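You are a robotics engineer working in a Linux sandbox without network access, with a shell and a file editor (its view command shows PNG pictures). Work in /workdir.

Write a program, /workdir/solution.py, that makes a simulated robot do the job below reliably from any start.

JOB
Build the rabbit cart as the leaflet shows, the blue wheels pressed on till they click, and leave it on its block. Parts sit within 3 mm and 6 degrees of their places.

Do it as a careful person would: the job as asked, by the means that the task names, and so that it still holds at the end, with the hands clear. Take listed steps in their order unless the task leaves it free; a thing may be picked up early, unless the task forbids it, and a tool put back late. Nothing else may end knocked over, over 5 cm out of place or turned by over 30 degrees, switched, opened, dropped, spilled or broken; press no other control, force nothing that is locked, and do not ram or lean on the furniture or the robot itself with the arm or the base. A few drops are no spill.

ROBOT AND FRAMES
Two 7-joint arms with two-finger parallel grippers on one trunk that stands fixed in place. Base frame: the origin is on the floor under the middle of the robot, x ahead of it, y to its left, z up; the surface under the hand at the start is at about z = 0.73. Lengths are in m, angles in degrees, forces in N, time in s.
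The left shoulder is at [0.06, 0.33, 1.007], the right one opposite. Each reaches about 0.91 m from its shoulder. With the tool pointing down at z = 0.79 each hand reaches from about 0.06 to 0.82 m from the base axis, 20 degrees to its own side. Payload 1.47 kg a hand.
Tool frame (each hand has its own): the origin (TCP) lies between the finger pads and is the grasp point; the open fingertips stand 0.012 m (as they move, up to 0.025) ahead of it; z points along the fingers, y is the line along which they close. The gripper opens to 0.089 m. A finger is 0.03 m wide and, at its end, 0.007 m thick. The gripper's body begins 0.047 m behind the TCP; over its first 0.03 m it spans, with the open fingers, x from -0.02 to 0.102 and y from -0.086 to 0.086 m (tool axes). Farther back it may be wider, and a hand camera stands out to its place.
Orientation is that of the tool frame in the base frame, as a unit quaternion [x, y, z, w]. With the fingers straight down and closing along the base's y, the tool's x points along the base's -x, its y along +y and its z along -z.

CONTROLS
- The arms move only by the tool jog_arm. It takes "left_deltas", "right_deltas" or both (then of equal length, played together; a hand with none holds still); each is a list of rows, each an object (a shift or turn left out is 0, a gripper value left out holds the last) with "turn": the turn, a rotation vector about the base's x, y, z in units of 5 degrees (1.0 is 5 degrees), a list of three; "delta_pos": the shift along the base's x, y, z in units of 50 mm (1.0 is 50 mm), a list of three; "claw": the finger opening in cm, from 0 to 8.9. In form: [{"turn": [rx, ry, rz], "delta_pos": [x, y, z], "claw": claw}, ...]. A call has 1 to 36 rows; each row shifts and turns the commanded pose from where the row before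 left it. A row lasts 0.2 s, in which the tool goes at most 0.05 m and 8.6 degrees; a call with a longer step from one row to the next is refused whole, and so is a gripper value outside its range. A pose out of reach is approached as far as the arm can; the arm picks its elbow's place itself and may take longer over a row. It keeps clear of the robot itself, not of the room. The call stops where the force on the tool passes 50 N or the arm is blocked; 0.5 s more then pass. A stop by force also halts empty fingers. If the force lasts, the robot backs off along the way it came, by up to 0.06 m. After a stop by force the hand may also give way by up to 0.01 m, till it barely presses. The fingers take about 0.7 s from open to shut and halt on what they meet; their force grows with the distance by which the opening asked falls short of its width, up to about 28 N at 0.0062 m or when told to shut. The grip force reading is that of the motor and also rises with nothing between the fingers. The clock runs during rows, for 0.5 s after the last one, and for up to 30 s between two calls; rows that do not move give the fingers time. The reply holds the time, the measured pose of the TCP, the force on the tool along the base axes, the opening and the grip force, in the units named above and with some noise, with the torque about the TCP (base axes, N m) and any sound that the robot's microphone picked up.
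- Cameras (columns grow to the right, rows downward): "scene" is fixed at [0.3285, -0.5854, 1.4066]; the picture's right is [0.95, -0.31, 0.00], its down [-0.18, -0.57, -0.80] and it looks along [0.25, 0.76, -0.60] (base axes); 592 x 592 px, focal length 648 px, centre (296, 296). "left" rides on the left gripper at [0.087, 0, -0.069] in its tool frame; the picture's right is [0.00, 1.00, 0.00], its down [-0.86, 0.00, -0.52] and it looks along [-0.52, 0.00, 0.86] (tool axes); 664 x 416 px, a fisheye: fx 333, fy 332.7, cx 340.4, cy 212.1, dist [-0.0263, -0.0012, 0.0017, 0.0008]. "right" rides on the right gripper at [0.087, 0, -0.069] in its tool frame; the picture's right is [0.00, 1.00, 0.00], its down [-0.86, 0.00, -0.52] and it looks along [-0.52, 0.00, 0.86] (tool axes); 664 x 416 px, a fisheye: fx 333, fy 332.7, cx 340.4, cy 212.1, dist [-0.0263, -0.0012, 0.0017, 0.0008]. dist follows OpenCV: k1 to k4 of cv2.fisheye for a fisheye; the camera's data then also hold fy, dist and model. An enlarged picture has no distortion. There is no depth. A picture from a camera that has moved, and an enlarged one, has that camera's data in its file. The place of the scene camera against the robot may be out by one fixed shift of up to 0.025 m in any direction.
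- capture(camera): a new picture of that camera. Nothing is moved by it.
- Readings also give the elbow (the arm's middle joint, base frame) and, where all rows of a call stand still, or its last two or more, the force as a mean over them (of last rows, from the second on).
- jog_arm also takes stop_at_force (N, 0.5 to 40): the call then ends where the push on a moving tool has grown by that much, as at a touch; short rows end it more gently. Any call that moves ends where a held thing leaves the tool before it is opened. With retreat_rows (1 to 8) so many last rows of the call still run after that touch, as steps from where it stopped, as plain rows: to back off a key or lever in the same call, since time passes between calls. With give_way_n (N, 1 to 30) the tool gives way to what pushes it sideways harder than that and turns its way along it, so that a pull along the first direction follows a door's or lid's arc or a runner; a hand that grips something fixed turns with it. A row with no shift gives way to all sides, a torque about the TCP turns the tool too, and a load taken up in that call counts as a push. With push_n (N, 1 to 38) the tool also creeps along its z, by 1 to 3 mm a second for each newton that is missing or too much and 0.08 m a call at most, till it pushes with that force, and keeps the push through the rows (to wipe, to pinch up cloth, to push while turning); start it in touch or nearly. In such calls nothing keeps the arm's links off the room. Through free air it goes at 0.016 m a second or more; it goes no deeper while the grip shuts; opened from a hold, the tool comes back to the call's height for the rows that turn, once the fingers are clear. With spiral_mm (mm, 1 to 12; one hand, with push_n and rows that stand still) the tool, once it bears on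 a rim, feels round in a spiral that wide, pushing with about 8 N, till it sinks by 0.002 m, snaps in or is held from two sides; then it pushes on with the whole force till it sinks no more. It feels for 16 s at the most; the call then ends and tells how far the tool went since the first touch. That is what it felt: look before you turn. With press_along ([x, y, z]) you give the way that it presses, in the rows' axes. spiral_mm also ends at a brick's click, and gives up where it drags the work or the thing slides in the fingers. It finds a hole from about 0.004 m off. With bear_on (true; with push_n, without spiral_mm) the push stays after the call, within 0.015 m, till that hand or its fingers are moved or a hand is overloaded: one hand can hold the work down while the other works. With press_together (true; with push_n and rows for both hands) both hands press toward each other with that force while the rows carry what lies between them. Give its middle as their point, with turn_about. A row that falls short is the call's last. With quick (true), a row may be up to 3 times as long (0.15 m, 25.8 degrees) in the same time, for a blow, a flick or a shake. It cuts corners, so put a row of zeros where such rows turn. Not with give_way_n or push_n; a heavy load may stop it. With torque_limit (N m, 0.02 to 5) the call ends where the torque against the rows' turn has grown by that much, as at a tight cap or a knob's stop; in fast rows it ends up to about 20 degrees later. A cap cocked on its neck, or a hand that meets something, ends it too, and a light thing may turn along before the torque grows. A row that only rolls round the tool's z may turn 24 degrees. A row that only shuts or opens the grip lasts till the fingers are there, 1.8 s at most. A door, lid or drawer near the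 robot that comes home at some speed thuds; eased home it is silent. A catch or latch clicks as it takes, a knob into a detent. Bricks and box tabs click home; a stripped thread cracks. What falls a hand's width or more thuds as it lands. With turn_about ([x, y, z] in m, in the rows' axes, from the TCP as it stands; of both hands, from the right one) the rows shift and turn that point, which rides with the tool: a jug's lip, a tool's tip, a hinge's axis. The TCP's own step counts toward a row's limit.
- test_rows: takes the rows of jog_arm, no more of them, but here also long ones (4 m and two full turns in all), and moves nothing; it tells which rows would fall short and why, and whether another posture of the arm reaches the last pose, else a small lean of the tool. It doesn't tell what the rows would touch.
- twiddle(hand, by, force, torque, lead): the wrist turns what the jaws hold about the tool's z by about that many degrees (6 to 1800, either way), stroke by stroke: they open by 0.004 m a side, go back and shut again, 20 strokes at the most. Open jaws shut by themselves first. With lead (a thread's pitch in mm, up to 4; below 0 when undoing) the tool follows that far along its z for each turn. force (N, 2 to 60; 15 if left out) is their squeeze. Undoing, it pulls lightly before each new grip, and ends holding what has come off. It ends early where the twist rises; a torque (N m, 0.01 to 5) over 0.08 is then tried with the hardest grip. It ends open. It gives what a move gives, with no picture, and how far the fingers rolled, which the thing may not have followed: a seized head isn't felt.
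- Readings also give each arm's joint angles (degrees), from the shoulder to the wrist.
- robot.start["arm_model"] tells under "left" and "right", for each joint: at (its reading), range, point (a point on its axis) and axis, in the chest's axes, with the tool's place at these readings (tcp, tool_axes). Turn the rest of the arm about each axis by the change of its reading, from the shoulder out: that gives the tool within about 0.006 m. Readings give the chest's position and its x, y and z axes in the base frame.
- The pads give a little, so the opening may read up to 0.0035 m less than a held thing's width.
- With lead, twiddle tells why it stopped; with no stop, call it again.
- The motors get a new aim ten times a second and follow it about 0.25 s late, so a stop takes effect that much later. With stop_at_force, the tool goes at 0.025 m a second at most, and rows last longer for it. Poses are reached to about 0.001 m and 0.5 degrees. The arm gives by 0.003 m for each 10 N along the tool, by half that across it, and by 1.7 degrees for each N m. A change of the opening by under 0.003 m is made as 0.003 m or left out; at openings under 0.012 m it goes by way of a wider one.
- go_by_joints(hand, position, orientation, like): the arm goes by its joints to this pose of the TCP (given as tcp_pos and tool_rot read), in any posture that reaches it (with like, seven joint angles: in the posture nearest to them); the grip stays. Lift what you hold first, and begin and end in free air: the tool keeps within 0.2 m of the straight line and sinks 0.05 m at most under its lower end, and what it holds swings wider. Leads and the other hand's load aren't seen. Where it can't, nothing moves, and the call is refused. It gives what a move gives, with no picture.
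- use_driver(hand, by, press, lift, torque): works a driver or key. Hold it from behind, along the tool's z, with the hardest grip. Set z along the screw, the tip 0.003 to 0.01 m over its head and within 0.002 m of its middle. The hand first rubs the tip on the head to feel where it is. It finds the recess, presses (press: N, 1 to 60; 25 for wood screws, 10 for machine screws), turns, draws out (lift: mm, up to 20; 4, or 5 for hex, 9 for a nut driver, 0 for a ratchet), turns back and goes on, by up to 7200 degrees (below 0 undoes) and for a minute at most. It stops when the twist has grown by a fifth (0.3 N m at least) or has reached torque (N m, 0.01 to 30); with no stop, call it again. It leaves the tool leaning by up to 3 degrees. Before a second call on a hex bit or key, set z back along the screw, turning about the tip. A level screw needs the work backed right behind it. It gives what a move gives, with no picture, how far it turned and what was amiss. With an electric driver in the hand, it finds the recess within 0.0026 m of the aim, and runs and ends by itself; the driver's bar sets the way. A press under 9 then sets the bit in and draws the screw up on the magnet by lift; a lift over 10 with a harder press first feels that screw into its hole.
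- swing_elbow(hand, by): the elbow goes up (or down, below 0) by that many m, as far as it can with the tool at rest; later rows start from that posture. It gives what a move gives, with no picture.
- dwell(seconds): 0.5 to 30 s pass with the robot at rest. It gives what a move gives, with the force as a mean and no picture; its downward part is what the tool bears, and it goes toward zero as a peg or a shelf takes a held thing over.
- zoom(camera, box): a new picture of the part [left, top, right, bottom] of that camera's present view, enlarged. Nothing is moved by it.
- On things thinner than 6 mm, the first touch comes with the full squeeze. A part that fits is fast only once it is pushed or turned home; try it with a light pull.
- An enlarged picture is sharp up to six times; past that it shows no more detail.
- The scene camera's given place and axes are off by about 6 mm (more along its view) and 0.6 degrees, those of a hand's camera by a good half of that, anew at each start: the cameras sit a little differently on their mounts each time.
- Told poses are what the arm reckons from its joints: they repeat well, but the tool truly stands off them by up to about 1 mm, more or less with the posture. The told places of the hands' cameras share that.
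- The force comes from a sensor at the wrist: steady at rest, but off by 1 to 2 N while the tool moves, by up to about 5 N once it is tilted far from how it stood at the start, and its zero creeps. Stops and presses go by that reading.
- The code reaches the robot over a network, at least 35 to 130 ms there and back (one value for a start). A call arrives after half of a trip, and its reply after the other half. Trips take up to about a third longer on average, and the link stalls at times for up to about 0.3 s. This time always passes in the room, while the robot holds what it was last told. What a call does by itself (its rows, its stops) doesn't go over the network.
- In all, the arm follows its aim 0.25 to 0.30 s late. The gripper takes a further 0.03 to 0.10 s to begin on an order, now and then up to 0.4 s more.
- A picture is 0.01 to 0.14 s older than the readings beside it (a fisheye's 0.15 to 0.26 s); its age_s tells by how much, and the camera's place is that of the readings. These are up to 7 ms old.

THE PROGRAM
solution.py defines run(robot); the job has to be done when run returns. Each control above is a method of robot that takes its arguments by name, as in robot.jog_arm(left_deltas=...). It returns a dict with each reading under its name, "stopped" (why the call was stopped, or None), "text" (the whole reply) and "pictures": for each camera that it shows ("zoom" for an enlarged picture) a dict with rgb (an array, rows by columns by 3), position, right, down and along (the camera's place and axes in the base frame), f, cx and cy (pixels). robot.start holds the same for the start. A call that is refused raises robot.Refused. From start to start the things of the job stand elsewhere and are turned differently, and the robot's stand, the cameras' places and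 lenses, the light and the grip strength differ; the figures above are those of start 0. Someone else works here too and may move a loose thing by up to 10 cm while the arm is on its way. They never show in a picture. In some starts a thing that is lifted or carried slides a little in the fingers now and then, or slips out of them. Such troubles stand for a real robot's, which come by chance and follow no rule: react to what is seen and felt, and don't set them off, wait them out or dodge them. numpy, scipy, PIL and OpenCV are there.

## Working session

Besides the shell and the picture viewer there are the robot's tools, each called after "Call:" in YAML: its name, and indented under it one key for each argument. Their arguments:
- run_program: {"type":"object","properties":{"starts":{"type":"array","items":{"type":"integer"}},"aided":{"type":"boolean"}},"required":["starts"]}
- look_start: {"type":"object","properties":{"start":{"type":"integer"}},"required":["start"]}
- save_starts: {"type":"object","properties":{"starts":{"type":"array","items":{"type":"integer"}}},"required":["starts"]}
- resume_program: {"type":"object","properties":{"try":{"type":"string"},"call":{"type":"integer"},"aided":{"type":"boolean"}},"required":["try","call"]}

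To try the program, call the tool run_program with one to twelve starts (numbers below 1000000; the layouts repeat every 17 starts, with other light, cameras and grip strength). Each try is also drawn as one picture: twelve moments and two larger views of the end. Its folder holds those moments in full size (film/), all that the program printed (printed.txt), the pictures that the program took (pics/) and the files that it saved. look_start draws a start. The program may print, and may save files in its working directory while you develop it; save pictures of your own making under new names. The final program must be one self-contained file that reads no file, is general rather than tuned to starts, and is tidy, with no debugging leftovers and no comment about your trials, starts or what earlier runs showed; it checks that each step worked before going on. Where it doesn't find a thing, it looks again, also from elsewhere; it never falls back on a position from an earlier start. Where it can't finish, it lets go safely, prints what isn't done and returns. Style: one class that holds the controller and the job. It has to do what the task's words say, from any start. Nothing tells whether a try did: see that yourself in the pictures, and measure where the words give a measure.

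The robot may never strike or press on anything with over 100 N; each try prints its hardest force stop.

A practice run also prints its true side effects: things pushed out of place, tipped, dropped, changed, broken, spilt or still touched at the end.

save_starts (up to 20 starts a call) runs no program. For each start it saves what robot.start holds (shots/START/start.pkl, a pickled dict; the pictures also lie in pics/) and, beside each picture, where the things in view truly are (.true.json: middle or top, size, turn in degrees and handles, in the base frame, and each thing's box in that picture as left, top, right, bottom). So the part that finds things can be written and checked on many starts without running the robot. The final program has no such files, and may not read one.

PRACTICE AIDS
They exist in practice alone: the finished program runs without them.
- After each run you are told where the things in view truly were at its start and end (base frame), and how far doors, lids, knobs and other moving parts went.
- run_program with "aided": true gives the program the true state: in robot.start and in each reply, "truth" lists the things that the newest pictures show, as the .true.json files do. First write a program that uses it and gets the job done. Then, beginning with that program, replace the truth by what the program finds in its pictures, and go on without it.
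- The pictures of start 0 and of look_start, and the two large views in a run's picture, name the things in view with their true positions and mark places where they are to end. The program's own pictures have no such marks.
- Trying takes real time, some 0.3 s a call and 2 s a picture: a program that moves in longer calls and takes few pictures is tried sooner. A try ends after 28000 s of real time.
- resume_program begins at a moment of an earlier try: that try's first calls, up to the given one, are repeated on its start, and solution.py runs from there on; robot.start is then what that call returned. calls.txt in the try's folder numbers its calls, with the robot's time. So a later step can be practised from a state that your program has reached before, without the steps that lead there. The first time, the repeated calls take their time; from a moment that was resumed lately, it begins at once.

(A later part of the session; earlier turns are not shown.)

```bash
cd /workdir; sed -n 1,400p src/4_job.py
```

```text
# ---------------------------------------------------------------- controller and job

SIDE = {"left": 1, "right": -1}
OTHER = {"left": "right", "right": "left"}
REST_JOINTS = {"left": [-15, 35, 0, 85, -40, 70, 90], "right": [15, 35, 0, 85, 40, 70, -90]}
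BOARD_HEIGHT = 0.75
NARROW = 14
WIDE = 0.4
SPRING_BACK = 0.7 * MM
DROOP = 5
ATTEMPTS = 14
REPEATS = 4

# Wide views of the left hand (the right one's mirror them): heading, lean, position, centre and size of the view.
OUTLOOKS = [(-90, 50, (-0.05, 0.33, 0.18), (0, 0.08), 0.6), (-90, 18, (-0.04, 0.23, 0.2), (0, 0.14), 0.46)]
FURTHER_OUTLOOKS = [(-90, 0, (-0.03, 0.35, 0.24), (0, 0.3), 0.55), (-20, 20, (-0.17, 0.14, 0.22), (0.02, 0.1), 0.5),
                    (-90, 25, (-0.15, 0.15, 0.22), (-0.08, 0.02), 0.45), (-90, 30, (0.08, 0.2, 0.2), (0.08, 0.04), 0.45)]


class CartBuilder:
    """Drives the two arms and builds the cart. A step that goes wrong raises RuntimeError and is tried again."""

    def __init__(self, robot):
        self.robot = robot
        self.state = dict(robot.start)
        self.to_board = {hand: frame(origin=(0, 0, -BOARD_HEIGHT)) for hand in HANDS}
        self.mount = {hand: np.eye(4) for hand in HANDS}
        self.cast = {hand: np.zeros(2) for hand in HANDS}
        self.lens = {}
        for hand in HANDS:
            picture = robot.start["pictures"][hand]
            self.lens[hand] = Record(camera=inverse(self.told(hand)) @ camera_of(picture), f=picture["f"],
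                                     middle=np.array([picture["cx"], picture["cy"]]),
                                     size=np.array(picture["rgb"].shape[1::-1]))
        self.fixtures = [thing("board", np.eye(4)), thing("leaflet", np.eye(4))]
        self.parts = []
        self.body = self.block = self.held = None
        self.clicked = set()

    # ------------------------------------------------------------ readings

    def call(self, control, **arguments):
        reply = getattr(self.robot, control)(**arguments)
        self.state.update(reply)
        self.carry()
        if self.held and (self.width(self.held.hand) < self.held.width - 4
                          or "left the tool" in (reply["stopped"] or "")):
            kind, self.held = self.held.part.kind, None
            raise RuntimeError(f"the {kind} slipped out of the fingers")
        return reply

    def carry(self):
        if self.held:
            self.held.part.pose = self.tool(self.held.hand) @ self.held.grip

    def told(self, hand):
        return frame(Rotation.from_quat(self.state[f"{hand}_tool_rot"]).as_matrix(), self.state[f"{hand}_tcp_pos"])

    def tool(self, hand):
        return self.to_board[hand] @ self.told(hand)

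    def width(self, hand):
        return self.state[f"{hand}_width"] / MM

    def force(self, hand):
        return self.to_board[hand][:3, :3] @ self.state[f"{hand}_force"]

    def shoulder(self, hand):
        return mapped(self.to_board[hand], np.add(self.state["chest position"], (0.06, 0.33 * SIDE[hand], 0)))

    def bearing(self, hand):
        x, y, _ = -self.shoulder(hand)
        return np.degrees(np.arctan2(y, x))

    def things(self, without=None):
        return [item for item in self.fixtures + self.parts if item is not without]

    def obstacles(self, without=None):
        return skin_of(self.things(without))

    # ------------------------------------------------------------ moves

    def row(self, hand, shift, rotation=(0, 0, 0)):
        to_base = self.to_board[hand][:3, :3].T
        return {"delta_pos": (to_base @ shift / 0.05).tolist(), "turn": (to_base @ rotation / 5).tolist()}

    def rows(self, hand, waypoints, step, degrees):
        poses = [self.tool(hand)]
        for waypoint in waypoints:
            poses += between(poses[-1], waypoint, self.bearing(hand), step, degrees)
        return [self.row(hand, b[:3, 3] - a[:3, 3], turn_between(a, b)) for a, b in zip(poses, poses[1:])]

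    def move(self, hand, *waypoints, step=0.03, **options):
        """Goes through poses in straight lines; tells whether it got through without a stop."""
        rows = self.rows(hand, waypoints, step, 7) + [{}, {}]
        return not any(self.call("jog_arm", **{f"{hand}_deltas": rows[k:k + 36]}, **options)["stopped"]
                       for k in range(0, len(rows), 36))

    def feel(self, hand, goal, force=4):
        """Goes slowly, and stops at a touch."""
        return self.move(hand, goal, step=4 * MM, stop_at_force=force)

    def settle(self, hand, goal, tip=(0, 0, 0), tolerance=0.6):
        """Corrects the pose till a point of the tool is within `tolerance` mm of where the goal has it.

        The arm's aim moves in steps of about a millimetre, so smaller errors are taken up by turning.
        """
        for _ in range(8):
            tool = self.tool(hand)
            rotation = turn_between(tool, goal)
            rotation *= abs(rotation) > 0.9
            lever = tool[:3, :3] @ tip
            shift = mapped(goal, tip) - mapped(tool, tip) - np.cross(np.radians(rotation), lever)
            miss = shift * (abs(shift) / MM > tolerance)
            if not rotation.any() and not miss.any():
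                return
            if np.linalg.norm(shift) > 0.03 or np.linalg.norm(rotation) > 8:
                raise RuntimeError(f"the {hand} hand did not get where it was sent")
            if not rotation.any() and abs(miss).max() < 0.7 * MM and np.linalg.norm(lever) > 0.04:
                shift, rotation = np.zeros(3), np.degrees(np.cross(lever, miss)) / (lever @ lever)
            self.call("jog_arm", **{f"{hand}_deltas": [self.row(hand, shift, rotation), {}, {}]})

    def claw(self, hand, width):
        self.call("jog_arm", **{f"{hand}_deltas": [{"claw": width / 10}, {}]})

    def reaches(self, hand, pose):
        """Whether the arm can follow to a pose from above, and a little beyond it."""
        beyond = shifted(pose, 0.02 * unit(pose[:3, 3] - self.shoulder(hand)))
        rows = self.rows(hand, [shifted(pose, 0.07 * Z), pose, beyond], 0.2, 30)
        return "fall short" not in self.robot.test_rows(**{f"{hand}_deltas": rows})["text"]

    def travel(self, hand, goal):
        """Goes up, across and down to a pose, as low as keeps the hand and its load clear of everything."""
        load = self.held if self.held and self.held.hand == hand else None
        points, start = self.obstacles(load and load.part), self.tool(hand)

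        def clear(pose):
            for sag in np.linspace(0, FITTING[load.part.kind].sag * MM, 3) if load else ():
                hull, carried = SHAPES[load.part.kind].hull, shifted(pose @ load.grip, -sag * Z)
                if mapped(carried, hull.corners)[:, 2].min() < 5 * MM or touches([hull], carried, points, 0.012):
                    return False
            return hand_fits(pose, self.width(hand), points, 0.01)

        for level in np.arange(0, 0.24, 0.015):
            up, over = (shifted(pose, Z * max(level - pose[2, 3], 0)) for pose in (start, goal))
            if clear(up) and all(map(clear, between(up, over, self.bearing(hand), 0.015, 8)[::-1])):
                break
        lowered = over[2, 3] > goal[2, 3]
        if not (self.move(hand, up, over) and (not lowered or self.feel(hand, goal, 5))):
            raise RuntimeError(f"the {hand} hand met something on its way")
        if np.linalg.norm(self.tool(hand)[:3, 3] - goal[:3, 3]) > 3 * MM:
            self.settle(hand, goal)

    def take_posture(self, hand, pose):
        told = inverse(self.to_board[hand]) @ pose
        self.call("go_by_joints", hand=hand, position=told[:3, 3].tolist(), like=REST_JOINTS[hand],
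                  orientation=Rotation.from_matrix(told[:3, :3]).as_quat().tolist())

    def park(self, hand):
        """Takes a hand to its end of the board, from where it overlooks the mat."""
        pose = frame(tool_axes(-90 * SIDE[hand], 50), (-0.05, 0.33 * SIDE[hand], 0.18))
        if np.linalg.norm(self.tool(hand)[:3, 3] - pose[:3, 3]) > 0.02:
            try:
                self.travel(hand, pose)
            except RuntimeError:
                self.move(hand, shifted(self.tool(hand), 0.05 * Z))
            self.take_posture(hand, pose)
        if abs(self.width(hand) - NARROW) > 3:
            self.claw(hand, NARROW)

    # ------------------------------------------------------------ seeing

    def photograph(self, hand, pixel, half):
        lens, tool = self.lens[hand], self.tool(hand)
        half = np.minimum(half, lens.size / 2)
        pixel = np.clip(pixel, half, lens.size - half)
        picture = self.robot.zoom(camera=hand, box=[int(v) for v in (*(pixel - half), *(pixel + half))])
        picture = picture["pictures"]["zoom"]
        in_tool = self.mount[hand] @ inverse(self.told(hand)) @ camera_of(picture)
        view = make_view(picture, tool @ in_tool, self.cast[hand])
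        view.in_tool, self.cast[hand] = in_tool, view.cast
        view.hands = [Record(pieces=hand_pieces(round(self.width(name))), pose=self.tool(name)) for name in HANDS]
        return view

    def look(self, hand, centre, size, doubt=1.0):
        """An enlarged picture of the space round a point; the mat's grid tells where the hand truly is."""
        lens = self.lens[hand]
        local = mapped(inverse(self.tool(hand) @ lens.camera), centre)
        view = self.photograph(hand, lens.middle + lens.f * np.radians(angle_between(local, Z)) * unit(local[:2]),
                               lens.f * np.arctan(size / 2 / np.linalg.norm(local)))
        if size > WIDE:
            fit_camera(view, board_sightings, [0.016, 0.008, 0.004, 0.002], 3 * MM * doubt, 0.15 * doubt)
        view.located = fit_camera(view, grid_sightings, [3 * MM, 2 * MM, MM], doubt * MM, 0.15 * doubt)
        drift = (view.camera @ inverse(view.in_tool) - self.tool(hand))[:3, 3]
        self.to_board[hand] = shifted(self.to_board[hand], drift)
        view.hands[HANDS.index(hand)].pose = self.tool(hand)
        self.carry()
        return view

    def find_board(self, hand):
        """Sets the board's frame from the mat's outline in the hand's whole field of view."""
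        lens = self.lens[hand]
        view = self.photograph(hand, lens.middle, lens.size)
        mask = cv2.morphologyEx(np.uint8(view.likeness["mat"] > 0.5), cv2.MORPH_OPEN, np.ones((5, 5), np.uint8))
        _, labels, stats, _ = cv2.connectedComponentsWithStats(mask)
        if len(stats) < 2:
            return False
        directions = rays(view, np.argwhere(labels == 1 + stats[1:, cv2.CC_STAT_AREA].argmax())[:, ::-1])
        points = view.camera[:3, 3] - directions * (view.camera[2, 3] / directions[:, 2:])
        (x, y), (across, along), angle = cv2.minAreaRect(np.float32(points[:, :2]))
        angle = (angle + 90 * (across > along) + 90) % 180 - 90
        view.camera = inverse(frame(turn(Z, angle), (x, y, 0))) @ view.camera
        view.hands = [Record(pieces=view.hands[HANDS.index(hand)].pieces, pose=view.camera @ inverse(view.in_tool))]
        if not fit_camera(view, board_sightings, [0.03, 0.015, 0.008, 0.004, 0.002], 0.02, 1):
            return False
        self.align(hand, view.camera @ inverse(view.in_tool))
        return True

    def align(self, hand, tool):
        """Sets the board's frame, which is level, from where the tool is seen in it."""
        rotation = turn(Z, turn_between(self.told(hand), tool)[2])
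        self.to_board[hand] = frame(rotation, tool[:3, 3] - rotation @ self.told(hand)[:3, 3])

    def calibrate(self, hand):
        """Works out how the camera sits on the hand from a picture that shows the fingers before the grid."""
        self.claw(hand, 40)
        for lean, x in ((45, 0.02), (35, 0.05), (52, 0.0)):
            self.move(hand, frame(tool_axes(-90 * SIDE[hand], lean), (x, 0.15 * SIDE[hand], 0.14)))
            self.look(hand, (0, 0.06 * SIDE[hand], 0), 0.45, 2.5)
            view = self.look(hand, mapped(self.tool(hand), 0.01 * Z), 0.1, 2.5)
            view.hands = []
            fingers = finger_pieces(self.width(hand))
            starts = [Record(pieces=fingers, pose=shifted(self.tool(hand), depth * view.camera[:3, 2]))
                      for depth in (0, 0.008, 0.016)]
            pose, agreement, _ = max((fit_thing(start, [view], self.fixtures, 10 * MM, 8 * MM, 0.3)
                                      for start in starts), key=lambda fit: fit[1])
            if view.located and agreement > 0.52:
                self.align(hand, pose)
                self.mount[hand] = inverse(self.tool(hand)) @ view.camera @ inverse(view.in_tool)
                return
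        raise RuntimeError(f"the {hand} camera does not show its fingers clearly")

    def set_up(self):
        """Brings the arms into their working posture, finds the board and calibrates the cameras."""
        for hand in sorted(HANDS, key=lambda name: SIDE[name] * self.told(name)[1, 3]):
            self.take_posture(hand, self.to_board[hand] @ frame(tool_axes(-90 * SIDE[hand], 40),
                                                                (0.5, 0.3 * SIDE[hand], 1.0)))
            self.claw(hand, NARROW)
        for hand in HANDS:
            for shift in ((0.05, 0, 0.06), (0.05, -0.08 * SIDE[hand], 0.03), (-0.1, 0.12 * SIDE[hand], 0.03), None):
                if self.find_board(hand):
                    break
                if shift is None:
                    raise RuntimeError("the board is not in sight")
                self.move(hand, shifted(self.tool(hand), shift))
        for hand in HANDS:
            self.park(OTHER[hand])
            self.calibrate(hand)

    def overlook(self, hand, outlooks):
        """Wide pictures of the board from a hand, which then goes back to its end of it."""
        side, views = SIDE[hand], []
        for heading, lean, (x, y, z), (centre_x, centre_y), size in outlooks:
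            self.move(hand, frame(tool_axes(heading * side, lean), (x, y * side, z)))
            views.append(self.look(hand, (centre_x, centre_y * side, 0), size))
        self.park(hand)
        return [view for view in views if view.located]

    def refit(self, part, views, reaches=(2, 6), hidden_will_do=False):
        """Updates a part's pose from pictures; tells whether they show it about where it was."""
        held = self.holds(part)
        axes = self.tool(self.held.hand)[:3, :3] if held else np.eye(3)
        shift, tilt = np.array([(1, 0.15, 1), (0.2, 1, 0.2)] if held else np.ones((2, 3)))
        fits = []
        for reach in reaches:
            expected = shift * reach * MM / 2, tilt * reach, axes
            fits.append(fit_thing(part, views, self.things(part), reach * MM, *expected))
            if fits[-1][1] > convincing(part.kind) + 0.2:
                break
        pose, agreement, tried = max(fits, key=lambda fit: fit[1])
        if agreement < convincing(part.kind) or tried < 30:
            return hidden_will_do and fits[0][2] < 30
        self.put(part, pose)
        return True

    def holds(self, part):
        return self.held is not None and self.held.part is part

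    def put(self, part, pose):
        part.pose = pose
        if self.holds(part):
            self.held.grip = inverse(self.tool(self.held.hand)) @ pose
            self.carry()

    def survey(self):
        """Brings the list of parts up to date; for those not found it looks again from elsewhere."""
        views = [view for hand in HANDS for view in self.overlook(hand, OUTLOOKS)]
        self.parts = [part for part in self.parts if self.refit(part, views)]
        if not self.search_parts(views):
            self.search_parts(views + [view for hand in HANDS for view in self.overlook(hand, FURTHER_OUTLOOKS)])
        if not self.of_kind("body"):
            raise RuntimeError("the body is not in sight")
        self.body = self.of_kind("body")[0]
        if self.block is None:
            self.block = holder_of(self.body)[0].pose
        if (abs(self.body_shift()) > (15, 3, 3)).any():
            raise RuntimeError("the body has come off its block")

    def body_shift(self):
        """How far the body stands from the middle of its block, in mm."""
        return mapped(inverse(self.block), self.body.pose[:3, 3]) / MM

    def search_parts(self, views):
        """Searches the pictures for the parts that are missing from the list; tells whether it is full."""
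        for kind in MARKS:
            while len(self.of_kind(kind)) < sum(place.kind == kind for place in PLACES):
                pose = search(kind, views, self.things())
                if pose is None:
                    break
                self.parts.append(thing(kind, pose))
                self.fixtures += holder_of(self.parts[-1]) if self.block is None else []
        return len(self.parts) == len(PLACES)

    def of_kind(self, kind):
        return [part for part in self.parts if part.kind == kind]

    def watch(self, hands, part, centre, size):
        """Looks at a part and at the body from some hands."""
        views = [self.look(hand, centre, size) for hand in hands]
        if not self.refit(part, views, hidden_will_do=self.holds(part)):
            pose = search(part.kind, views, self.things(part), near=part.pose)
            if pose is None:
                raise RuntimeError(f"the {part.kind} is not where it was expected")
            self.put(part, pose)
        if np.linalg.norm(middle(self.body) - centre) < 0.12:
            if not self.refit(self.body, views, (3, 10), hidden_will_do=True):
                raise RuntimeError("the body is not where it was expected")

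    # ------------------------------------------------------------ planning

    def seat(self, place):
        """Where the leaflet has a place, as the body stands now."""
        return self.body.pose @ place.pose

    def target(self, place):
        """Where a part is to go: to its seat, though a blue wheel goes as far as its axle takes it."""
        pose = self.seat(place)
        if place.kind == "wheel":
            way = pose[:3, 2]
            pose = shifted(pose, way * ((self.axle_at(place).pose[:3, 3] - pose[:3, 3]) @ way - WHEEL_TRACK))
        return pose

    def axle_at(self, place):
        hole = mapped(self.body.pose, place.pose[:3, 3] * (1, 0, 1))
        return min(self.of_kind("axle"), key=lambda axle: np.linalg.norm(middle(axle) - hole))

    def entered(self, part, place):
        offset = offset_from(part, self.target(place))
        return part.kind == place.kind and -8 < offset.gap < place.entry - 1 and offset.miss < 6 and offset.angle < 25

    def occupant(self, place):
        if place.kind == "wheel" and not self.of_kind("axle"):
            return None
        return next((part for part in self.of_kind(place.kind) if self.entered(part, place)), None)

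    def plan(self, hand, part, goal, style=None):
        """The best grasp that suits a part both where it lies and at a goal, or None."""
        options, others = grasps(part.kind), self.obstacles(part)
        in_part = np.array([grasp.pose for grasp in options])
        ends = [rolls(part.kind, pose)[None] @ in_part[:, None] for pose in (part.pose, goal)]
        tips = np.array([[(x * MM, y * grasp.width * MM / 2, (finger_reach(grasp.width) - 2) * MM, 1)
                          for x in (-15, 15) for y in (-1, 1)] for grasp in options])
        facing, costs = turn(Z, self.bearing(hand))[:, 0], []
        for tools in ends:
            lean = np.degrees(np.arccos(np.clip(-tools[..., 2, 2], -1, 1)))
            forward = unit(tools[..., :3, 0] + tools[..., :3, 2] * tools[..., 2:3, 0]) @ facing
            corners = np.einsum("grij,gkj->grki", tools[..., :3, :], tips)
            cost = (np.maximum(lean - 40, 0) / 12 + np.maximum(-forward - 0.3, 0) * 4 + (tools[..., 2, 0] < -0.1)
                    + np.maximum(-tools[..., :3, 2] @ facing - 0.2, 0) * 5)
            costs.append(np.where((lean < 72) & (forward > -0.9) & (corners[..., 2] > ground(corners)).all(-1),
                                  cost, np.inf))
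        costs[0] += abs(ends[0][..., 2, 1]) * 8 + [[grasp.dislike] for grasp in options]
        for cost, tools, weight in zip(costs, ends, (0.005, 0.07)) if style is not None else ():
            alike = np.einsum("grij,ij->gr", tools[..., :3, :3], style)
            cost += weight * np.degrees(np.arccos(np.clip((alike - 1) / 2, -1, 1)))
        points = [np.vstack([others, skin_of([thing(part.kind, pose)])]) for pose in (part.pose, goal)]
        checked, reached = set(), {}

        def usable(end, g, roll):
            grasp, tool = options[g], ends[end][g, roll]
            opening = grasp.width + 8 if end else grasp.opening
            if not (all(hand_fits(shifted(tool, lift * Z), opening, points[end], 0.8 * MM)
                        for lift in (0, 0.008, 0.016, 0.028, 0.04, 0.06))
                    and hand_fits(tool, grasp.width, others, 0.5 * MM)):
                return False
            if (end, grasp.key, roll) not in reached:
                reached[end, grasp.key, roll] = len(reached) < 60 and self.reaches(hand, tool)
            return reached[end, grasp.key, roll]
```

```bash
cd /workdir; sed -n 400,800p src/4_job.py
```

```text
            return reached[end, grasp.key, roll]

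        while len(checked) < 4000:
            totals = costs[0].min(1) + costs[1].min(1)
            g = totals.argmin()
            if totals[g] > 30:
                break
            chosen = [cost[g].argmin() for cost in costs]
            for end, roll in enumerate(chosen):
                if (end, g, roll) not in checked:
                    checked.add((end, g, roll))
                    if not usable(end, g, roll):
                        costs[end][g, roll] = np.inf
                        break
            else:
                return Record(part=part, hand=hand, grasp=options[g], cost=totals[g], goal=goal,
                              tool=ends[0][g, chosen[0]], axes=ends[1][g, chosen[1], :3, :3])
        return None

    def free_spots(self, hand, part):
        """Points on the hand's half of the mat, those with the most room first."""
        spots = np.array([(x, y * SIDE[hand]) for x in np.arange(-0.06, 0.07, 0.02) for y in np.arange(0.1, 0.21, 0.02)])
        points = skin_of(self.things(part)[1:])[::3]
        room = np.linalg.norm(points[None, :, :2] - spots[:, None], axis=2).min(1)
        return spots[np.argsort(-room)[[0, 6, 12]]]

    def handy_turns(self, hand, part):
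        """Ways to lay a part down from which it can be taken better."""
        way = part.pose[:3, :3] @ WAY_IN[part.kind]
        yaw = np.degrees(np.arctan2(-way[0] * SIDE[hand], -way[1] * SIDE[hand]))
        standard = {"axle": [turn(X, 104.5)], "wheel": [turn(X, -90)], "carrot": [turn(X, 90)]}
        return standard.get(part.kind, []) + [turn(Z, yaw) @ part.pose[:3, :3], part.pose[:3, :3]]

    # ------------------------------------------------------------ handling

    def pick(self, plan):
        """Takes hold of a part, after another look at it from close by."""
        hand, part, grasp = plan.hand, plan.part, plan.grasp
        self.claw(hand, grasp.opening)
        planned = thing(part.kind, part.pose)
        self.travel(hand, shifted(plan.tool, 0.045 * Z))
        self.watch([hand], part, middle(part), 0.17)
        rotation = (swing(planned.pose[:3, 2], part.pose[:3, 2]) if part.kind in ROUND
                    else part.pose[:3, :3] @ planned.pose[:3, :3].T)
        moved = middle(part) - middle(planned)
        if np.linalg.norm(moved) > 8 * MM or np.trace(rotation) < 1 + 2 * np.cos(np.radians(10)):
            raise RuntimeError(f"the {part.kind} has moved")
        pivot = plan.tool[:3, 3]
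        tool = shifted(plan.tool, middle(part) + rotation @ (pivot - middle(planned)) - pivot)
        self.move(hand, shifted(tool, 0.04 * Z))
        if not self.feel(hand, tool, 5) and self.tool(hand)[2, 3] > tool[2, 3] + 2 * MM:
            raise RuntimeError(f"the fingers met something above the {part.kind}")
        self.settle(hand, tool)
        self.claw(hand, 0)
        if abs(self.width(hand) - grasp.width) > 3.5:
            self.claw(hand, grasp.opening)
            raise RuntimeError(f"the fingers did not close on the {part.kind} as planned")
        self.held = Record(hand=hand, part=part, grip=inverse(self.tool(hand)) @ part.pose, width=self.width(hand),
                           axes=plan.axes)

    def tool_for(self, pose):
        """The tool pose that brings the held part to a pose; a round part keeps its planned roll."""
        rotation = self.held.axes @ self.held.grip[:3, :3]
        rotation = swing(rotation[:, 2], pose[:3, 2]) @ rotation if self.held.part.kind in ROUND else pose[:3, :3]
        return frame(rotation, pose[:3, 3]) @ inverse(self.held.grip)

    def lift(self):
        hand, part = self.held.hand, self.held.part
        if not self.move(hand, shifted(self.tool(hand), 0.035 * Z), step=0.01):
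            raise RuntimeError(f"the {part.kind} is caught")

    def let_go(self):
        hand, width, self.held = self.held.hand, self.held.width, None
        self.claw(hand, min(width + 9, 89))
        self.move(hand, shifted(self.tool(hand), 0.05 * Z), step=0.012)

    def set_down(self, pose):
        hand, part = self.held.hand, self.held.part
        self.travel(hand, shifted(self.tool_for(pose), 0.015 * Z))
        self.watch([hand], part, middle(part), 0.16)
        self.move(hand, shifted(self.tool_for(pose), 0.01 * Z))
        self.feel(hand, self.tool_for(pose), 3)
        self.let_go()

    def put_aside(self):
        """Lays the held part on a free piece of the mat, unless it has entered its place."""
        hand, part = self.held.hand, self.held.part
        if not any(self.entered(part, place) for place in PLACES if place.kind == part.kind):
            points = self.obstacles(part)
            self.held.axes = self.tool(hand)[:3, :3]
            poses = [resting(part.kind, rotation, spot) for rotation in self.handy_turns(hand, part)[::-1]
                     for spot in self.free_spots(hand, part)]
            for pose in poses:
                if hand_fits(self.tool_for(pose), self.held.width + 9, points, MM):
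                    return self.set_down(pose)
        return self.let_go()

    def line_up(self, place, hands, gap, bias):
        """Moves and looks in turns till the held part stands in line, `gap` mm before its place."""
        hand, part = self.held.hand, self.held.part
        for turns in range(5):
            pose = shifted(before(self.target(place), place, gap), bias)
            miss = (mapped(pose, TIP[part.kind]) - mapped(part.pose, TIP[part.kind])) / MM
            if (abs(miss) < np.add(place.play, 0.1 * turns)).all() and offset_from(part, pose).angle < 1.8:
                return
            goal = self.tool_for(pose)
            if not self.feel(hand, goal):
                return
            self.settle(hand, goal, mapped(self.held.grip, TIP[part.kind]), place.play)
            self.watch_entry(place, hands)

    def watch_entry(self, place, hands):
        part = self.held.part
        if part.kind == "wheel":
            self.watch_axle(place)
        self.watch(hands, part, (2 * middle(part) + mapped(self.target(place), SHAPES[part.kind].centre)) / 3, 0.2)

    def watch_axle(self, place):
        axle = self.axle_at(place)
        self.watch(["left"], axle, mapped(axle.pose, 0.015 * Z), 0.2)

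    def feel_for_slot(self, place):
        """Lets the rabbit's tab, which has little play, circle on the deck under a light push till it sinks."""
        hand = self.held.hand
        if offset_from(self.held.part, self.target(place)).gap > place.slack:
            self.call("jog_arm", **{f"{hand}_deltas": [{}, {}]}, push_n=4, spiral_mm=3, press_along=[0, 0, -1])

    def insert(self, place, hands):
        """Guides the held part into its place stage by stage, and backs off where it does not go in."""
        hand, part = self.held.hand, self.held.part
        if self.entered(part, place):
            self.watch_entry(place, hands)
            gap = offset_from(part, self.target(place)).gap
            stages = place.stages[sum(stage > gap for stage in place.stages[1:-1]):]
        else:
            self.lift()
            self.travel(hand, shifted(self.tool_for(before(self.target(place), place, place.stages[0])), 0.014 * Z))
            self.watch_entry(place, hands)
            stages = place.stages[1:]
        stage = misses = 0
        while stage + 1 < len(stages):
            pose = self.target(place)
            way = pose[:3, :3] @ WAY_IN[part.kind]
            last = self.tool_for(before(pose, place, stages[-1] + place.slack))
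            if not hand_fits(last, self.held.width, self.obstacles(part), -0.5 * MM):
                raise RuntimeError(f"the {part.kind} has slid too far in the fingers")
            sideways = ((0, 0), (0, 1), (0, -1), (1, 0), (-1, 0), (0, 2), (0, -2))[misses]
            self.line_up(place, hands, stages[stage], pose[:3, :2] @ sideways * 1.5 * place.play * MM)
            gap = offset_from(part, self.target(place)).gap
            free = self.feel(hand, shifted(self.tool(hand), (gap - stages[stage + 1]) * MM * way), 3)
            if part.kind == "rabbit" and not free:
                self.feel_for_slot(place)
            self.watch_entry(place, hands)
            if offset_from(part, self.target(place)).gap < stages[stage + 1] + place.slack:
                stage += 1
                continue
            misses += 1
            gap = offset_from(part, pose).gap
            self.move(hand, shifted(self.tool(hand), min(gap - stages[stage], -3) * MM * way), step=4 * MM)
            if misses == 7:
                raise RuntimeError(f"the {part.kind} does not go in")
            self.watch_entry(place, hands)
        self.let_go()

    # ------------------------------------------------------------ pressing a wheel on

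    def touch_cap(self, hand, place, wheel):
        """Sets the shut fingertips against a wheel's cap; gives the point of them that touches.

        An axle is pushed on till its wheel has the right distance from the body.
        """
        way, lean = self.body.pose[:3, 1] * -SIDE[hand], 45
        nose = np.array([15.2, 0, finger_reach(0) + 0.2]) * MM
        self.claw(hand, 0)

        def pose(gap, pitch):
            axes = self.body.pose[:3, :3] @ turn(Y, -pitch) @ tool_axes(-90 * SIDE[hand], lean)
            hub = self.seat(place)[:3, 3]
            return frame(axes, hub + ((wheel.pose[:3, 3] - hub) @ way - 6 * MM - gap) * way - axes @ nose)

        pitch = next((pitch for pitch in (0, 10, 20, 30) if self.reaches(hand, pose(0, pitch))), 30)
        self.travel(hand, pose(0.02, pitch))
        self.watch([hand], wheel, wheel.pose[:3, 3] + 0.02 * way, 0.2)
        if wheel.kind == "wheel" and not self.on_axle(wheel, place):
            raise RuntimeError("the wheel has come off its axle")
        spare = (self.body.pose[:3, 3] - wheel.pose[:3, 3]) @ way - WHEEL_TRACK / 2
        self.move(hand, pose(5 * MM, pitch), step=0.01)
        self.settle(hand, pose(5 * MM, pitch), nose)
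        self.feel(hand, pose(-spare * (wheel.kind == "axle"), pitch), 3)
        return nose

    def on_axle(self, wheel, place):
        offset = offset_from(wheel, self.target(place))
        return offset.gap < 7.5 and offset.miss < 3 and offset.angle < 25

    def press(self, nose, shifts, most):
        """Squeezes an axle and its blue wheel between both hands' fingertips; tells whether it clicked.

        The arms bend under the load, so each step also steers the fingertips, which are to end `shifts` away.
        The push stops growing when a hand is pushed aside or anything but the other hand bears it.
        """
        way = {hand: self.body.pose[:3, 1] * -SIDE[hand] for hand in HANDS}
        goal = {hand: mapped(self.tool(hand), nose) + shifts[hand] + SPRING_BACK * self.to_board[hand][:3, 0]
                for hand in HANDS}
        zero = {hand: self.force(hand) for hand in HANDS}

        def error(hand):
            return goal[hand] - mapped(self.tool(hand), nose)

        def load(hand):
            return zero[hand] - self.force(hand)

        def step(push):
            rows = {}
            for hand in HANDS:
                advance = (np.clip(0.6 * (push - load(hand) @ way[hand]), -4, 2.5) * MM
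                           + 0.35 * (error(OTHER[hand]) - error(hand)) @ way[hand])
                rows[f"{hand}_deltas"] = [self.row(hand, 0.7 * error(hand) + advance * way[hand]), {}, {}]
            return self.call("jog_arm", **rows)

        def amiss():
            return (np.linalg.norm(sum(map(load, HANDS))) > 5
                    or max(np.linalg.norm(np.cross(load(hand), way[hand])) for hand in HANDS) > 4.5
                    or sum(error(hand) @ way[hand] for hand in HANDS) < -6 * MM)

        for push in range(2, most + 1, 2):
            reply = step(push)
            clicked = "snap" in reply.get("heard", "")
            if clicked or reply["stopped"] or amiss():
                break
        for push in [*range(int(min(load(hand) @ way[hand] for hand in HANDS)) - 2, 3, -3), 3, 3, 3, 2]:
            step(push)
        self.call("jog_arm", **{f"{hand}_deltas": [self.row(hand, -4 * MM * way[hand])] * 4 + [{}] for hand in HANDS})
        return clicked

    # ------------------------------------------------------------ the job

    def choose(self, place):
        """A plan that brings a part into its place; a part that lies awkwardly is first laid down better."""
        taken = [self.occupant(other) for other in PLACES[:PLACES.index(place)] if other.kind == place.kind]
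        for _ in range(3):
            loose = [part for part in self.of_kind(place.kind) if not any(part is other for other in taken)]
            loose = [part for part in loose if self.entered(part, place)] or loose
            if not loose:
                raise RuntimeError(f"no {place.kind} is in sight")
            goal = before(self.seat(place), place, place.stages[-1])
            style = self.block[:3, :3] @ tool_axes(*place.style)
            plans = [self.plan(place.hand, part, goal, style) for part in loose
                     if middle(part)[1] * SIDE[place.hand] > -0.06]
            if any(plans):
                return min(filter(None, plans), key=lambda plan: plan.cost)
            if not any(self.lay_better(part, place.hand) for part in loose):
                break
        raise RuntimeError(f"the {place.kind} lies where it cannot be gripped")

    def lay_better(self, part, taker):
        """Moves a part to where, and turns it to how, the taking hand can grip it; tells whether it could."""
        for hand in sorted(HANDS, key=lambda name: -middle(part)[1] * SIDE[name]):
            for rotation in self.handy_turns(taker, part):
                plan = self.plan(hand, part, resting(part.kind, rotation, self.free_spots(taker, part)[0]))
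                if plan:
                    self.park(OTHER[hand])
                    self.pick(plan)
                    self.lift()
                    self.set_down(plan.goal)
                    self.watch([hand], part, middle(part), 0.2)
                    self.park(hand)
                    return True
        return False

    def fit_part(self, place):
        """Puts a part in; for those that go in from above, the other hand's camera helps."""
        other, hands = OTHER[place.hand], [place.hand] if place.kind == "axle" else HANDS
        if other in hands:
            self.travel(other, frame(tool_axes(-90 * SIDE[other], 60),
                                     self.block[:3, 3] + (-0.03, 0.16 * SIDE[other], 0.11)))
        else:
            self.park(other)
        plan = self.choose(place)
        self.pick(plan)
        self.insert(place, hands)
        self.watch(hands, plan.part, middle(plan.part), 0.2)

    def mount_wheel(self, place):
        """Backs the axle with the left hand, slides a blue wheel on with the right, and presses it home.

        A wheel that is home already is only held lightly. Either way the cart ends in the middle of its block.
        """
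        axle, wheel, plan = self.axle_at(place), self.occupant(place), None
        most = 4 if self.done(place) else 32
        if wheel is None or not self.on_axle(wheel, place):
            plan = self.choose(place)
            wheel = plan.part
        self.touch_cap("left", place, axle)
        self.watch_axle(place)
        if plan:
            self.pick(plan)
            self.insert(place, ["right"])
            wheel.pose = turned(wheel.pose, turn(self.body.pose[:3, 0], DROOP), wheel.pose[:3, 3])
        nose = self.touch_cap("right", place, wheel)
        along, across = self.body.pose[:3, :2].T
        shifts, ends = {}, {}
        for hand, part in (("left", axle), ("right", wheel)):
            seat = frame(turn(X, 90 * SIDE[hand]), place.pose[:3, 3] * (1, -SIDE[hand], 1))
            ends[hand] = self.block @ seat
            shifts[hand] = ((ends[hand] - self.body.pose @ seat)[:3, 3] @ along * along
                            + (ends[hand] - part.pose)[:3, 3] @ across * across)
        if self.press(nose, shifts, most):
            self.clicked.add(place.name)
        for hand, part in (("left", axle), ("right", wheel)):
            part.pose = ends[hand]
            self.watch([hand], part, part.pose[:3, 3] - 0.02 * SIDE[hand] * across, 0.2)

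    def done(self, place):
        if self.block is None:
            return False
        if place.kind == "body":
            return (abs(self.body_shift()) < (2, 3, 3)).all()
        part = self.occupant(place)
        if part is None:
            return False
        offset = offset_from(part, self.target(place))
        if place.kind == "axle":
            return offset.gap < 7
        if place.kind == "wheel":
            return offset.gap < (1.6 if place.name in self.clicked else 0.3)
        return np.hypot(offset.gap, offset.miss) < 2.7 and offset.angle < 5.5

    def undone(self):
        return [place for place in PLACES if not self.done(place)]

    def make_safe(self):
        """Empties the hands and takes them clear of the cart."""
        with suppress(RuntimeError, self.robot.Refused):
            if self.held:
                self.put_aside()
        with suppress(RuntimeError, self.robot.Refused):
            if self.held:
                self.let_go()
        for hand in HANDS:
            with suppress(RuntimeError, self.robot.Refused):
                self.park(hand)

    def build(self):
        """Works through the leaflet; after a mishap, and at the end, the whole board is looked over again."""
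        self.set_up()
        troubles = Counter()
        for _ in range(ATTEMPTS):
            try:
                self.make_safe()
                self.survey()
                if not self.undone():
                    return
                for _ in PLACES:
                    for place in self.undone()[:1]:
                        if place.kind in ("wheel", "body"):
                            self.mount_wheel(place if place.kind == "wheel" else FRONT_WHEEL)
                        else:
                            self.fit_part(place)
                        if not self.done(place):
                            raise RuntimeError(f"{place.name} is not in place yet")
            except (RuntimeError, self.robot.Refused) as trouble:
                print(f"Mishap: {trouble}.")
                troubles[str(trouble)] += 1
                if troubles[str(trouble)] == REPEATS:
                    break
        self.make_safe()


def run(robot):
    builder = CartBuilder(robot)
    try:
        builder.build()
    except (RuntimeError, robot.Refused) as trouble:
        print(f"Stopped: {trouble}.")
    missing = [place.name for place in builder.undone()]
    print("Not done: " + ", ".join(missing) + "." if missing else "The rabbit cart is built.")
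```

```bash
cd /workdir; cat src/2_vision.py
```

```text
# ---------------------------------------------------------------- pictures

TINTS = {"mat": (-0.33, -0.13), "green": (-0.45, -0.62), "red": (1.1, 0.0), "orange": (0.62, -0.9),
         "blue": (-0.55, 0.52), "card": (0.18, -0.42), "yellow": (0.2, -1.35), "grey": (0.0, -0.05)}
COLOURS = [*TINTS, "dark", "bright"]


def make_view(picture, camera, cast):
    """A picture with a likeness map for each colour; the mat's own tint tells the colour cast."""
    rgb = cv2.GaussianBlur(picture["rgb"].astype(np.float32), (0, 0), 0.8)
    light = np.log(rgb + 8)
    tint = np.dstack([light[..., 0] - light[..., 1], light[..., 2] - light[..., 1]])
    sparse = tint[::4, ::4].reshape(-1, 2) - TINTS["mat"]
    for radius in (0.16, 0.12, 0.08):
        near = np.linalg.norm(sparse - cast, axis=1) < radius
        if near.mean() > 0.02:
            cast = np.median(sparse[near], axis=0)
    tint = (tint - np.float32(cast)) * np.clip((rgb.max(2, keepdims=True) - 12) / 24, 0, 1)
    nearness = {name: (0.004 + ((tint - np.float32(value)) ** 2).sum(2)) ** -3 for name, value in TINTS.items()}
    total = sum(nearness.values())
    likeness = {name: value / total for name, value in nearness.items()}
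    likeness["dark"], likeness["bright"] = 4 - light.max(2), light.max(2) - 4.5
    return Record(rgb=rgb, likeness=likeness, cast=cast, camera=camera, f=picture["f"], hands=[],
                  middle=np.array([picture["cx"], picture["cy"]]) - 0.5, size=np.array(rgb.shape[1::-1]))


def camera_of(picture):
    u, _, v = np.linalg.svd(np.column_stack([picture["right"], picture["down"], picture["along"]]))
    return frame(u @ v, picture["position"])


def project(view, points):
    """Pixels and depths of points."""
    local = mapped(inverse(view.camera), points)
    depth = np.maximum(local[..., 2], 1e-4)
    return view.middle + view.f * local[..., :2] / depth[..., None], depth


def rays(view, pixels):
    flat = (np.asarray(pixels) - view.middle) / view.f
    return unit(np.concatenate([flat, np.ones_like(flat[..., :1])], -1)) @ view.camera[:3, :3].T


def in_picture(view, pixels, margin=0):
    return ((pixels >= margin) & (pixels <= view.size - 1 - margin)).all(-1)


def sample(image, pixels):
    return map_coordinates(image, [pixels[..., 1], pixels[..., 0]], order=1, mode="nearest")


def first_hits(view, pixels, things):
    """Distance, colour and index of the thing that each pixel shows first."""
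    directions = rays(view, pixels)
    distance = np.full(len(pixels), np.inf)
    colour, owner = np.full(len(pixels), "grey", "U6"), np.full(len(pixels), -1)
    for number, item in enumerate(things):
        eye = mapped(inverse(item.pose), view.camera[:3, 3])
        local = directions @ item.pose[:3, :3]
        for part in item.pieces:
            to_centre = part.centre - eye
            near = np.flatnonzero(to_centre @ to_centre - (local @ to_centre) ** 2 < part.radius ** 2)
            slope = local[near] @ part.planes[:, :3].T + 1e-12
            crossing = -(part.planes[:, :3] @ eye + part.planes[:, 3]) / slope
            enter = np.where(slope < 0, crossing, -np.inf).max(1)
            leave = np.where(slope > 0, crossing, np.inf).min(1)
            hit = (enter > 0.02) & (enter < leave) & (enter < distance[near])
            distance[near[hit]], colour[near[hit]], owner[near[hit]] = enter[hit], part.colour, number
    return distance, colour, owner


def outline(view, item, others):
    """Points of a thing's outline that show as colour edges, with the colours on both sides."""
    eye = view.camera[:3, 3]
    points, tangents, inner = [np.zeros((0, 3))], [np.zeros((0, 3))], []
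    for part in item.pieces:
        corners = mapped(item.pose, part.corners)
        local = (corners - eye) @ swing(Z, mapped(item.pose, part.centre) - eye)
        if local[:, 2].min() < 0.01:
            continue
        rim = corners[cv2.convexHull(np.float32(local[:, :2] / local[:, 2:]), returnPoints=False)[:, 0]]
        sides = np.roll(rim, -1, axis=0) - rim
        lengths = np.linalg.norm(np.cross(sides, unit(rim + sides / 2 - eye)), axis=1)
        ends = np.cumsum(lengths)
        spacing = max(3 * local[:, 2].mean() / view.f, MM)
        along = np.arange(spacing / 2, ends[-1], spacing)
        k = np.searchsorted(ends, along)
        points.append(rim[k] + sides[k] * (1 - (ends[k] - along) / lengths[k])[:, None])
        tangents.append(unit(sides[k]))
        inner += [part.colour] * len(k)
    points, inner = np.vstack(points), np.array(inner, "U6")
    pixels, _ = project(view, points)
    outward = unit(project(view, points + 0.1 * MM * np.vstack(tangents))[0] - pixels)[:, ::-1] * (1, -1)
    keep = in_picture(view, pixels, 6)
    points, outward, inner, pixels = points[keep], outward[keep], inner[keep], pixels[keep]
    things = [item] + others + view.hands
    _, shown, owner = first_hits(view, pixels - 2.5 * outward, things)
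    beyond, outer, _ = first_hits(view, pixels + 2.5 * outward, things)
    _, _, rim_owner = first_hits(view, pixels - 0.2 * outward, things)
    distance = np.linalg.norm(points - eye, axis=1)
    keep = (shown == inner) & (owner == 0) & (rim_owner == 0) & (outer != inner) & (beyond > distance - 4 * MM)
    return points[keep], outward[keep], inner[keep], outer[keep]


def peak(values, index):
    """Where between its neighbours each row's greatest value lies."""
    row = np.arange(len(values))
    before, top, after = (values[row, np.clip(index + k, 0, values.shape[1] - 1)] for k in (-1, 0, 1))
    return index + np.clip(0.5 * (after - before) / np.maximum(2 * top - before - after, 1e-9), -0.5, 0.5)


def sightings(view, points, pixels, across):
    """For points seen on lines through `pixels`: the planes through the camera that they lie in."""
    normals = unit(np.cross(rays(view, pixels), rays(view, pixels + across[:, ::-1] * (1, -1))))
    pixel = project(view, points)[1] / view.f
    return np.c_[points, normals, normals @ view.camera[:3, 3], 0.4 * pixel + 0.03 * MM]


def edge_sightings(view, item, others, reach):
    """Looks up to `reach` across a thing's outline for its edges; also counts the places tried."""
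    points, outward, inner, outer = outline(view, item, others)
    if not len(points):
        return np.zeros((0, 8)), 0
    pixels, depth = project(view, points)
    span = np.clip(reach * view.f / depth, 2.5, 70)[:, None]
    steps = np.arange(-int(span.max()) - 4, int(span.max()) + 5)
    line = pixels[:, None] + steps[:, None] * outward[:, None]
    contrast = np.zeros(line.shape[:2])
    for name, likeness in view.likeness.items():
        for side, sign in ((inner == name, 0.5), (outer == name, -0.5)):
            contrast[side] += sign * sample(likeness, line[side])
    score = sum(np.roll(contrast, k, 1) - np.roll(contrast, -k, 1) for k in (1, 2, 3)) / 3
    score *= (abs(steps) <= span) * (1 - 0.3 * abs(steps) / span)
    best = score.argmax(1)
    fine = np.arange(-3, 3.1, 0.5)
    line = pixels[:, None] + (steps[best, None] + fine)[..., None] * outward[:, None]
    colours = np.stack([sample(view.rgb[..., k], line) for k in range(3)], -1)
    change = np.einsum("nsk,nk->ns", colours[:, 2:] - colours[:, :-2], unit(colours[:, -1] - colours[:, 0]))
    offset = steps[best] - 2.5 + 0.5 * peak(change, change[:, 1:-1].argmax(1) + 1)
    found = score.max(1) > 0.28
    return sightings(view, points, pixels + offset[:, None] * outward, outward)[found], len(points)


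def board_sightings(view, reach):
    return edge_sightings(view, thing("board", np.eye(4)), [], reach)


def grid_sightings(view, reach):
    """Looks up to `reach` across the mat's grid lines for their bright ridges."""
    xs, ys = np.arange(-150, 151, 20), np.arange(-270, 271, 20)
    along_y = [(x, y + k, 0) for x in xs for y in ys[:-1] for k in (5, 10, 15)]
    along_x = [(x + k, y, 0) for x in xs[:-1] for y in ys for k in (5, 10, 15)]
    points = np.array(along_y + along_x) * MM
    directions = np.repeat([Y, X], [len(along_y), len(along_x)], axis=0)
    pixels, depth = project(view, points)
    tangent = unit(project(view, points + 0.1 * MM * directions)[0] - pixels)
    across = tangent[:, ::-1] * (1, -1)
    scale = abs(((project(view, points + MM * np.cross(directions, Z))[0] - pixels) * across).sum(1))
    mat = cv2.erode(cv2.blur(view.likeness["mat"], (7, 7)), np.ones((9, 9), np.uint8))
    keep = in_picture(view, pixels, 8) & (sample(mat, pixels) > 0.6) & (scale > 0.6)
    if keep.sum() < 30:
        return np.zeros((0, 8)), 0
    points, pixels, tangent, across, scale = (a[keep] for a in (points, pixels, tangent, across, scale))
    grey, blur = np.log(view.rgb.mean(2) + 8), max(0.6, 0.25 * np.median(scale))
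    ridges = gaussian_filter(grey, blur) - gaussian_filter(grey, 2 + 2 * blur)
    span = np.maximum(reach / MM * scale, 2)[:, None]
    steps = np.arange(-span.max() - 1, span.max() + 1, 0.5)
    line = pixels[:, None] + steps[:, None] * across[:, None]
    ridge = sum(sample(ridges, line + k * tangent[:, None]) for k in (-3, -1.5, 0, 1.5, 3)) / 5
    best = (ridge * (abs(steps) <= span)).argmax(1)
    offset = steps[0] + 0.5 * peak(ridge, best)
    found = ridge[np.arange(len(best)), best] > 0.008
    return sightings(view, points, pixels + offset[:, None] * across, across)[found], len(points)


def fit_pose(find, pose, centre, reaches, shift, tilt, axes=np.eye(3)):
    """Moves a pose till the points that find(pose, reach) gives lie in their planes.

    The pose is expected within `shift` (m) at `centre` and `tilt` (degrees) of where it starts, along `axes`.
    Gives the pose, the share of the places tried that agree with it, and their number.
    """
    stiffness = block_diag(*(axes / np.square(spread) @ axes.T for spread in (shift, np.radians(tilt))))
    moved = np.zeros(6)
    for reach in reaches:
        seen, tried = find(pose, reach)
        if len(seen) < 8:
            return pose, 0.0, tried
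        points, normals, offsets, noise = seen[:, :3], seen[:, 3:6], seen[:, 6], seen[:, 7]
        error = (points * normals).sum(1) - offsets
        slopes = np.c_[normals, np.cross(points - centre, normals)]
        step = np.zeros(6)
        for tolerance in reach * 0.6 ** np.arange(1, 7):
            weights = 0.1 / noise ** 2 / (1 + ((error + slopes @ step) / np.maximum(tolerance, noise)) ** 2)
            step = -np.linalg.solve((slopes.T * weights) @ slopes + stiffness,
                                    slopes.T @ (weights * error) + stiffness @ moved)
        pose = shifted(turned(pose, Rotation.from_rotvec(step[3:]).as_matrix(), centre), step[:3])
        centre, moved = centre + step[:3], moved + step
    agree = abs(error + slopes @ step) < 2 * noise + 0.15 * MM
    return pose, agree.sum() / tried, tried


def fit_thing(item, views, others, reach, *expected):
    """Fits a thing's outline to the pictures; gives its pose, how well it agrees and on how many points."""
    def find(pose, within):
        seen = [edge_sightings(view, Record(pieces=item.pieces, pose=pose), others, within) for view in views]
        return np.vstack([rows for rows, _ in seen]), sum(tried for _, tried in seen)

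    centre = mapped(item.pose, np.mean([part.centre for part in item.pieces], axis=0))
    reaches = [reach * 0.5 ** k for k in range(5) if reach * 0.5 ** k > MM] + [MM, 0.7 * MM]
    return fit_pose(find, item.pose, centre, reaches, *expected)


def convincing(kind):
    """The share of a thing's outline that agrees in a true fit, at the least; the rabbit's rim is corrugated."""
    return 0.48 if kind == "rabbit" else 0.55


def fit_camera(view, find, reaches, shift, tilt):
    """Moves a view's camera till the board is seen where it is; tells whether that worked."""
    camera = view.camera

    def in_old_frame(pose, reach):
        view.camera = inverse(pose) @ camera
        seen, tried = find(view, reach)
        normals = seen[:, 3:6] @ pose[:3, :3].T
        return np.c_[mapped(pose, seen[:, :3]), normals, normals @ camera[:3, 3], seen[:, 7]], tried

    pose, agreement, _ = fit_pose(in_old_frame, np.eye(4), camera[:3, 3], reaches, shift, tilt)
    view.camera = inverse(pose) @ camera if agreement > 0.5 else camera
    return agreement > 0.5


def evidence(view, known):
    """For each colour a map from -1 to 1 of where it shows; 0 where known things explain the picture."""
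    grid = np.stack(np.meshgrid(*(np.arange(1.5, side, 4) for side in view.size)), -1)
    expected = first_hits(view, grid.reshape(-1, 2), known + view.hands)[1].reshape(grid.shape[:2])
    explained = np.zeros(view.rgb.shape[:2], bool)
    for name in set(expected.ravel()) - {"mat"}:
        near = cv2.resize(cv2.dilate(np.uint8(expected == name), None), tuple(map(int, view.size))) > 0
        explained |= near & (view.likeness[name] > 0.25) if name in COLOURS else near
    return np.array([~explained * (2 * np.clip(view.likeness[name], 0, 1) - 1) for name in COLOURS], np.float16)


def cover(kind, rotations, centres, views, maps, count):
    """For each of many poses: how much of the thing's skin shows in its own colours."""
    if len(centres) * count > 100000:
        halves = zip(np.array_split(rotations, 2), np.array_split(centres, 2))
        return np.concatenate([cover(kind, *half, views, maps, count) for half in halves])
    model = SHAPES[kind]
    chosen = np.linspace(0, len(model.skin) - 1, count).astype(int)
    channels = np.array([COLOURS.index(name) for name in model.colours[chosen]])
    points = (model.skin[chosen] - model.centre) @ rotations.transpose(0, 2, 1) + centres[:, None]
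    normals = model.normals[chosen] @ rotations.transpose(0, 2, 1)
    total = np.zeros(len(centres))
    for view, found in zip(views, maps):
        pixels = project(view, points)[0]
        facing = np.maximum((normals * unit(view.camera[:3, 3] - points)).sum(-1), 0) * in_picture(view, pixels)
        column, row = np.clip(pixels + 0.5, 0, view.size - 1).astype(int).transpose(2, 0, 1)
        total += (facing * found[channels, row, column]).mean(1)
    return total


def guesses(kind, views, maps, random):
    """Turns and centres to start a search from, on the rays of unexplained pixels in the thing's colour."""
    channel, points = COLOURS.index(MARKS[kind]), [np.zeros((0, 3))]
    for view, found in zip(views, maps):
        spots = np.argwhere(cv2.erode(np.uint8(found[channel] > 0.3), None))[:, ::-1]
        if len(spots):
            directions, eye = rays(view, random.choice(spots, 8000)), view.camera[:3, 3]
            heights = 0.11 * random.random(len(directions)) ** 2
            points.append(eye + directions * ((heights - eye[2]) / directions[:, 2])[:, None])
    points = np.vstack(points)
    points = points[(abs(points[:, :2]) < (0.22, 0.45)).all(1)]
    votes = random.random(len(points)) / 2
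    for view, found in zip(views, maps):
        pixels = project(view, points)[0]
        votes += sample(np.float32(found[channel]), pixels) * in_picture(view, pixels)
    points = np.repeat(points[np.argsort(-votes)[:600]], 6, axis=0)
    rotations = Rotation.from_quat(random.normal(size=(len(points) + 1, 4))).as_matrix()[1:]
    model = SHAPES[kind]
    marks = random.choice(model.skin[model.colours == MARKS[kind]], len(points)) - model.centre
    return rotations, points - np.einsum("nij,nj->ni", rotations, marks)


def search(kind, views, known, near=None):
    """The pose in which a thing best explains the pictures, anywhere or close to `near`; else None."""
    random, model = np.random.default_rng(0), SHAPES[kind]
    maps = [evidence(view, known) for view in views]

    def scatter(rotations, centres, copies, shift, tilt):
        count = len(centres) * copies
        spread = random.random((count, 1)) * (np.arange(count) % copies > 0)[:, None]
        turns = Rotation.from_rotvec(spread * random.normal(0, np.radians(tilt), (count, 3))).as_matrix()
        rotations = turns @ np.repeat(rotations, copies, axis=0)
        centres = np.repeat(centres, copies, axis=0) + spread * random.normal(0, shift, (count, 3))
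        foot = (rotations[:, 2] @ (model.corners - model.centre).T).min(1)
        centres[:, 2] = np.maximum(centres[:, 2], ground(centres) - foot)
        return rotations, centres, cover(kind, rotations, centres, views, maps, 250)

    def fitted(rotation, centre):
        start = thing(kind, frame(rotation, centre - rotation @ model.centre))
        pose, agreement, tried = fit_thing(start, views, known, 6 * MM, 8 * MM, 15)
        area = cover(kind, pose[None, :3, :3], mapped(pose, [model.centre]), views, maps, 2000)[0]
        credible = agreement > convincing(kind) - 0.04 and tried > 40 and area > 0.03
        return Record(pose=pose, worth=agreement * area * credible)

    if near is None:
        rotations, centres = guesses(kind, views, maps, random)
        if not len(centres):
            return None
        rotations, centres, scores = scatter(rotations, centres, 1, 0, 0)
    else:
        rotations, centres, scores = scatter(near[None, :3, :3], mapped(near, [model.centre]), 2000, 15 * MM, 20)
    for keep, shift, tilt in [(60, 12, 40), (50, 10, 30), (40, 8, 25), (30, 6, 20), (20, 5, 15),
                              (16, 4, 10), (12, 3, 8), (10, 2, 6), (10, 2, 4)]:
        best = np.argsort(-scores)[:keep]
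        copies = 900 // keep
        rotations, centres, scores = scatter(rotations[best], centres[best], copies, shift * MM, tilt)
        best = scores.reshape(keep, copies).argmax(1) + copies * np.arange(keep)
        rotations, centres, scores = rotations[best], centres[best], scores[best]
    halves = [turn(axis, 180) for axis in (X, Y, Z)]
    rotations = np.array([rotation @ half for rotation in rotations for half in [np.eye(3), *halves]])
    centres = np.repeat(centres, len(halves) + 1, axis=0)
    order = np.argsort(-cover(kind, rotations, centres, views, maps, 2000))
    best = max((fitted(rotations[k], centres[k]) for k in order[:5]), key=lambda fit: fit.worth)
    flipped = [fitted(best.pose[:3, :3] @ half, mapped(best.pose, model.centre)) for half in halves]
    best = max([best, *flipped], key=lambda fit: fit.worth)
    return best.pose if best.worth else None
```

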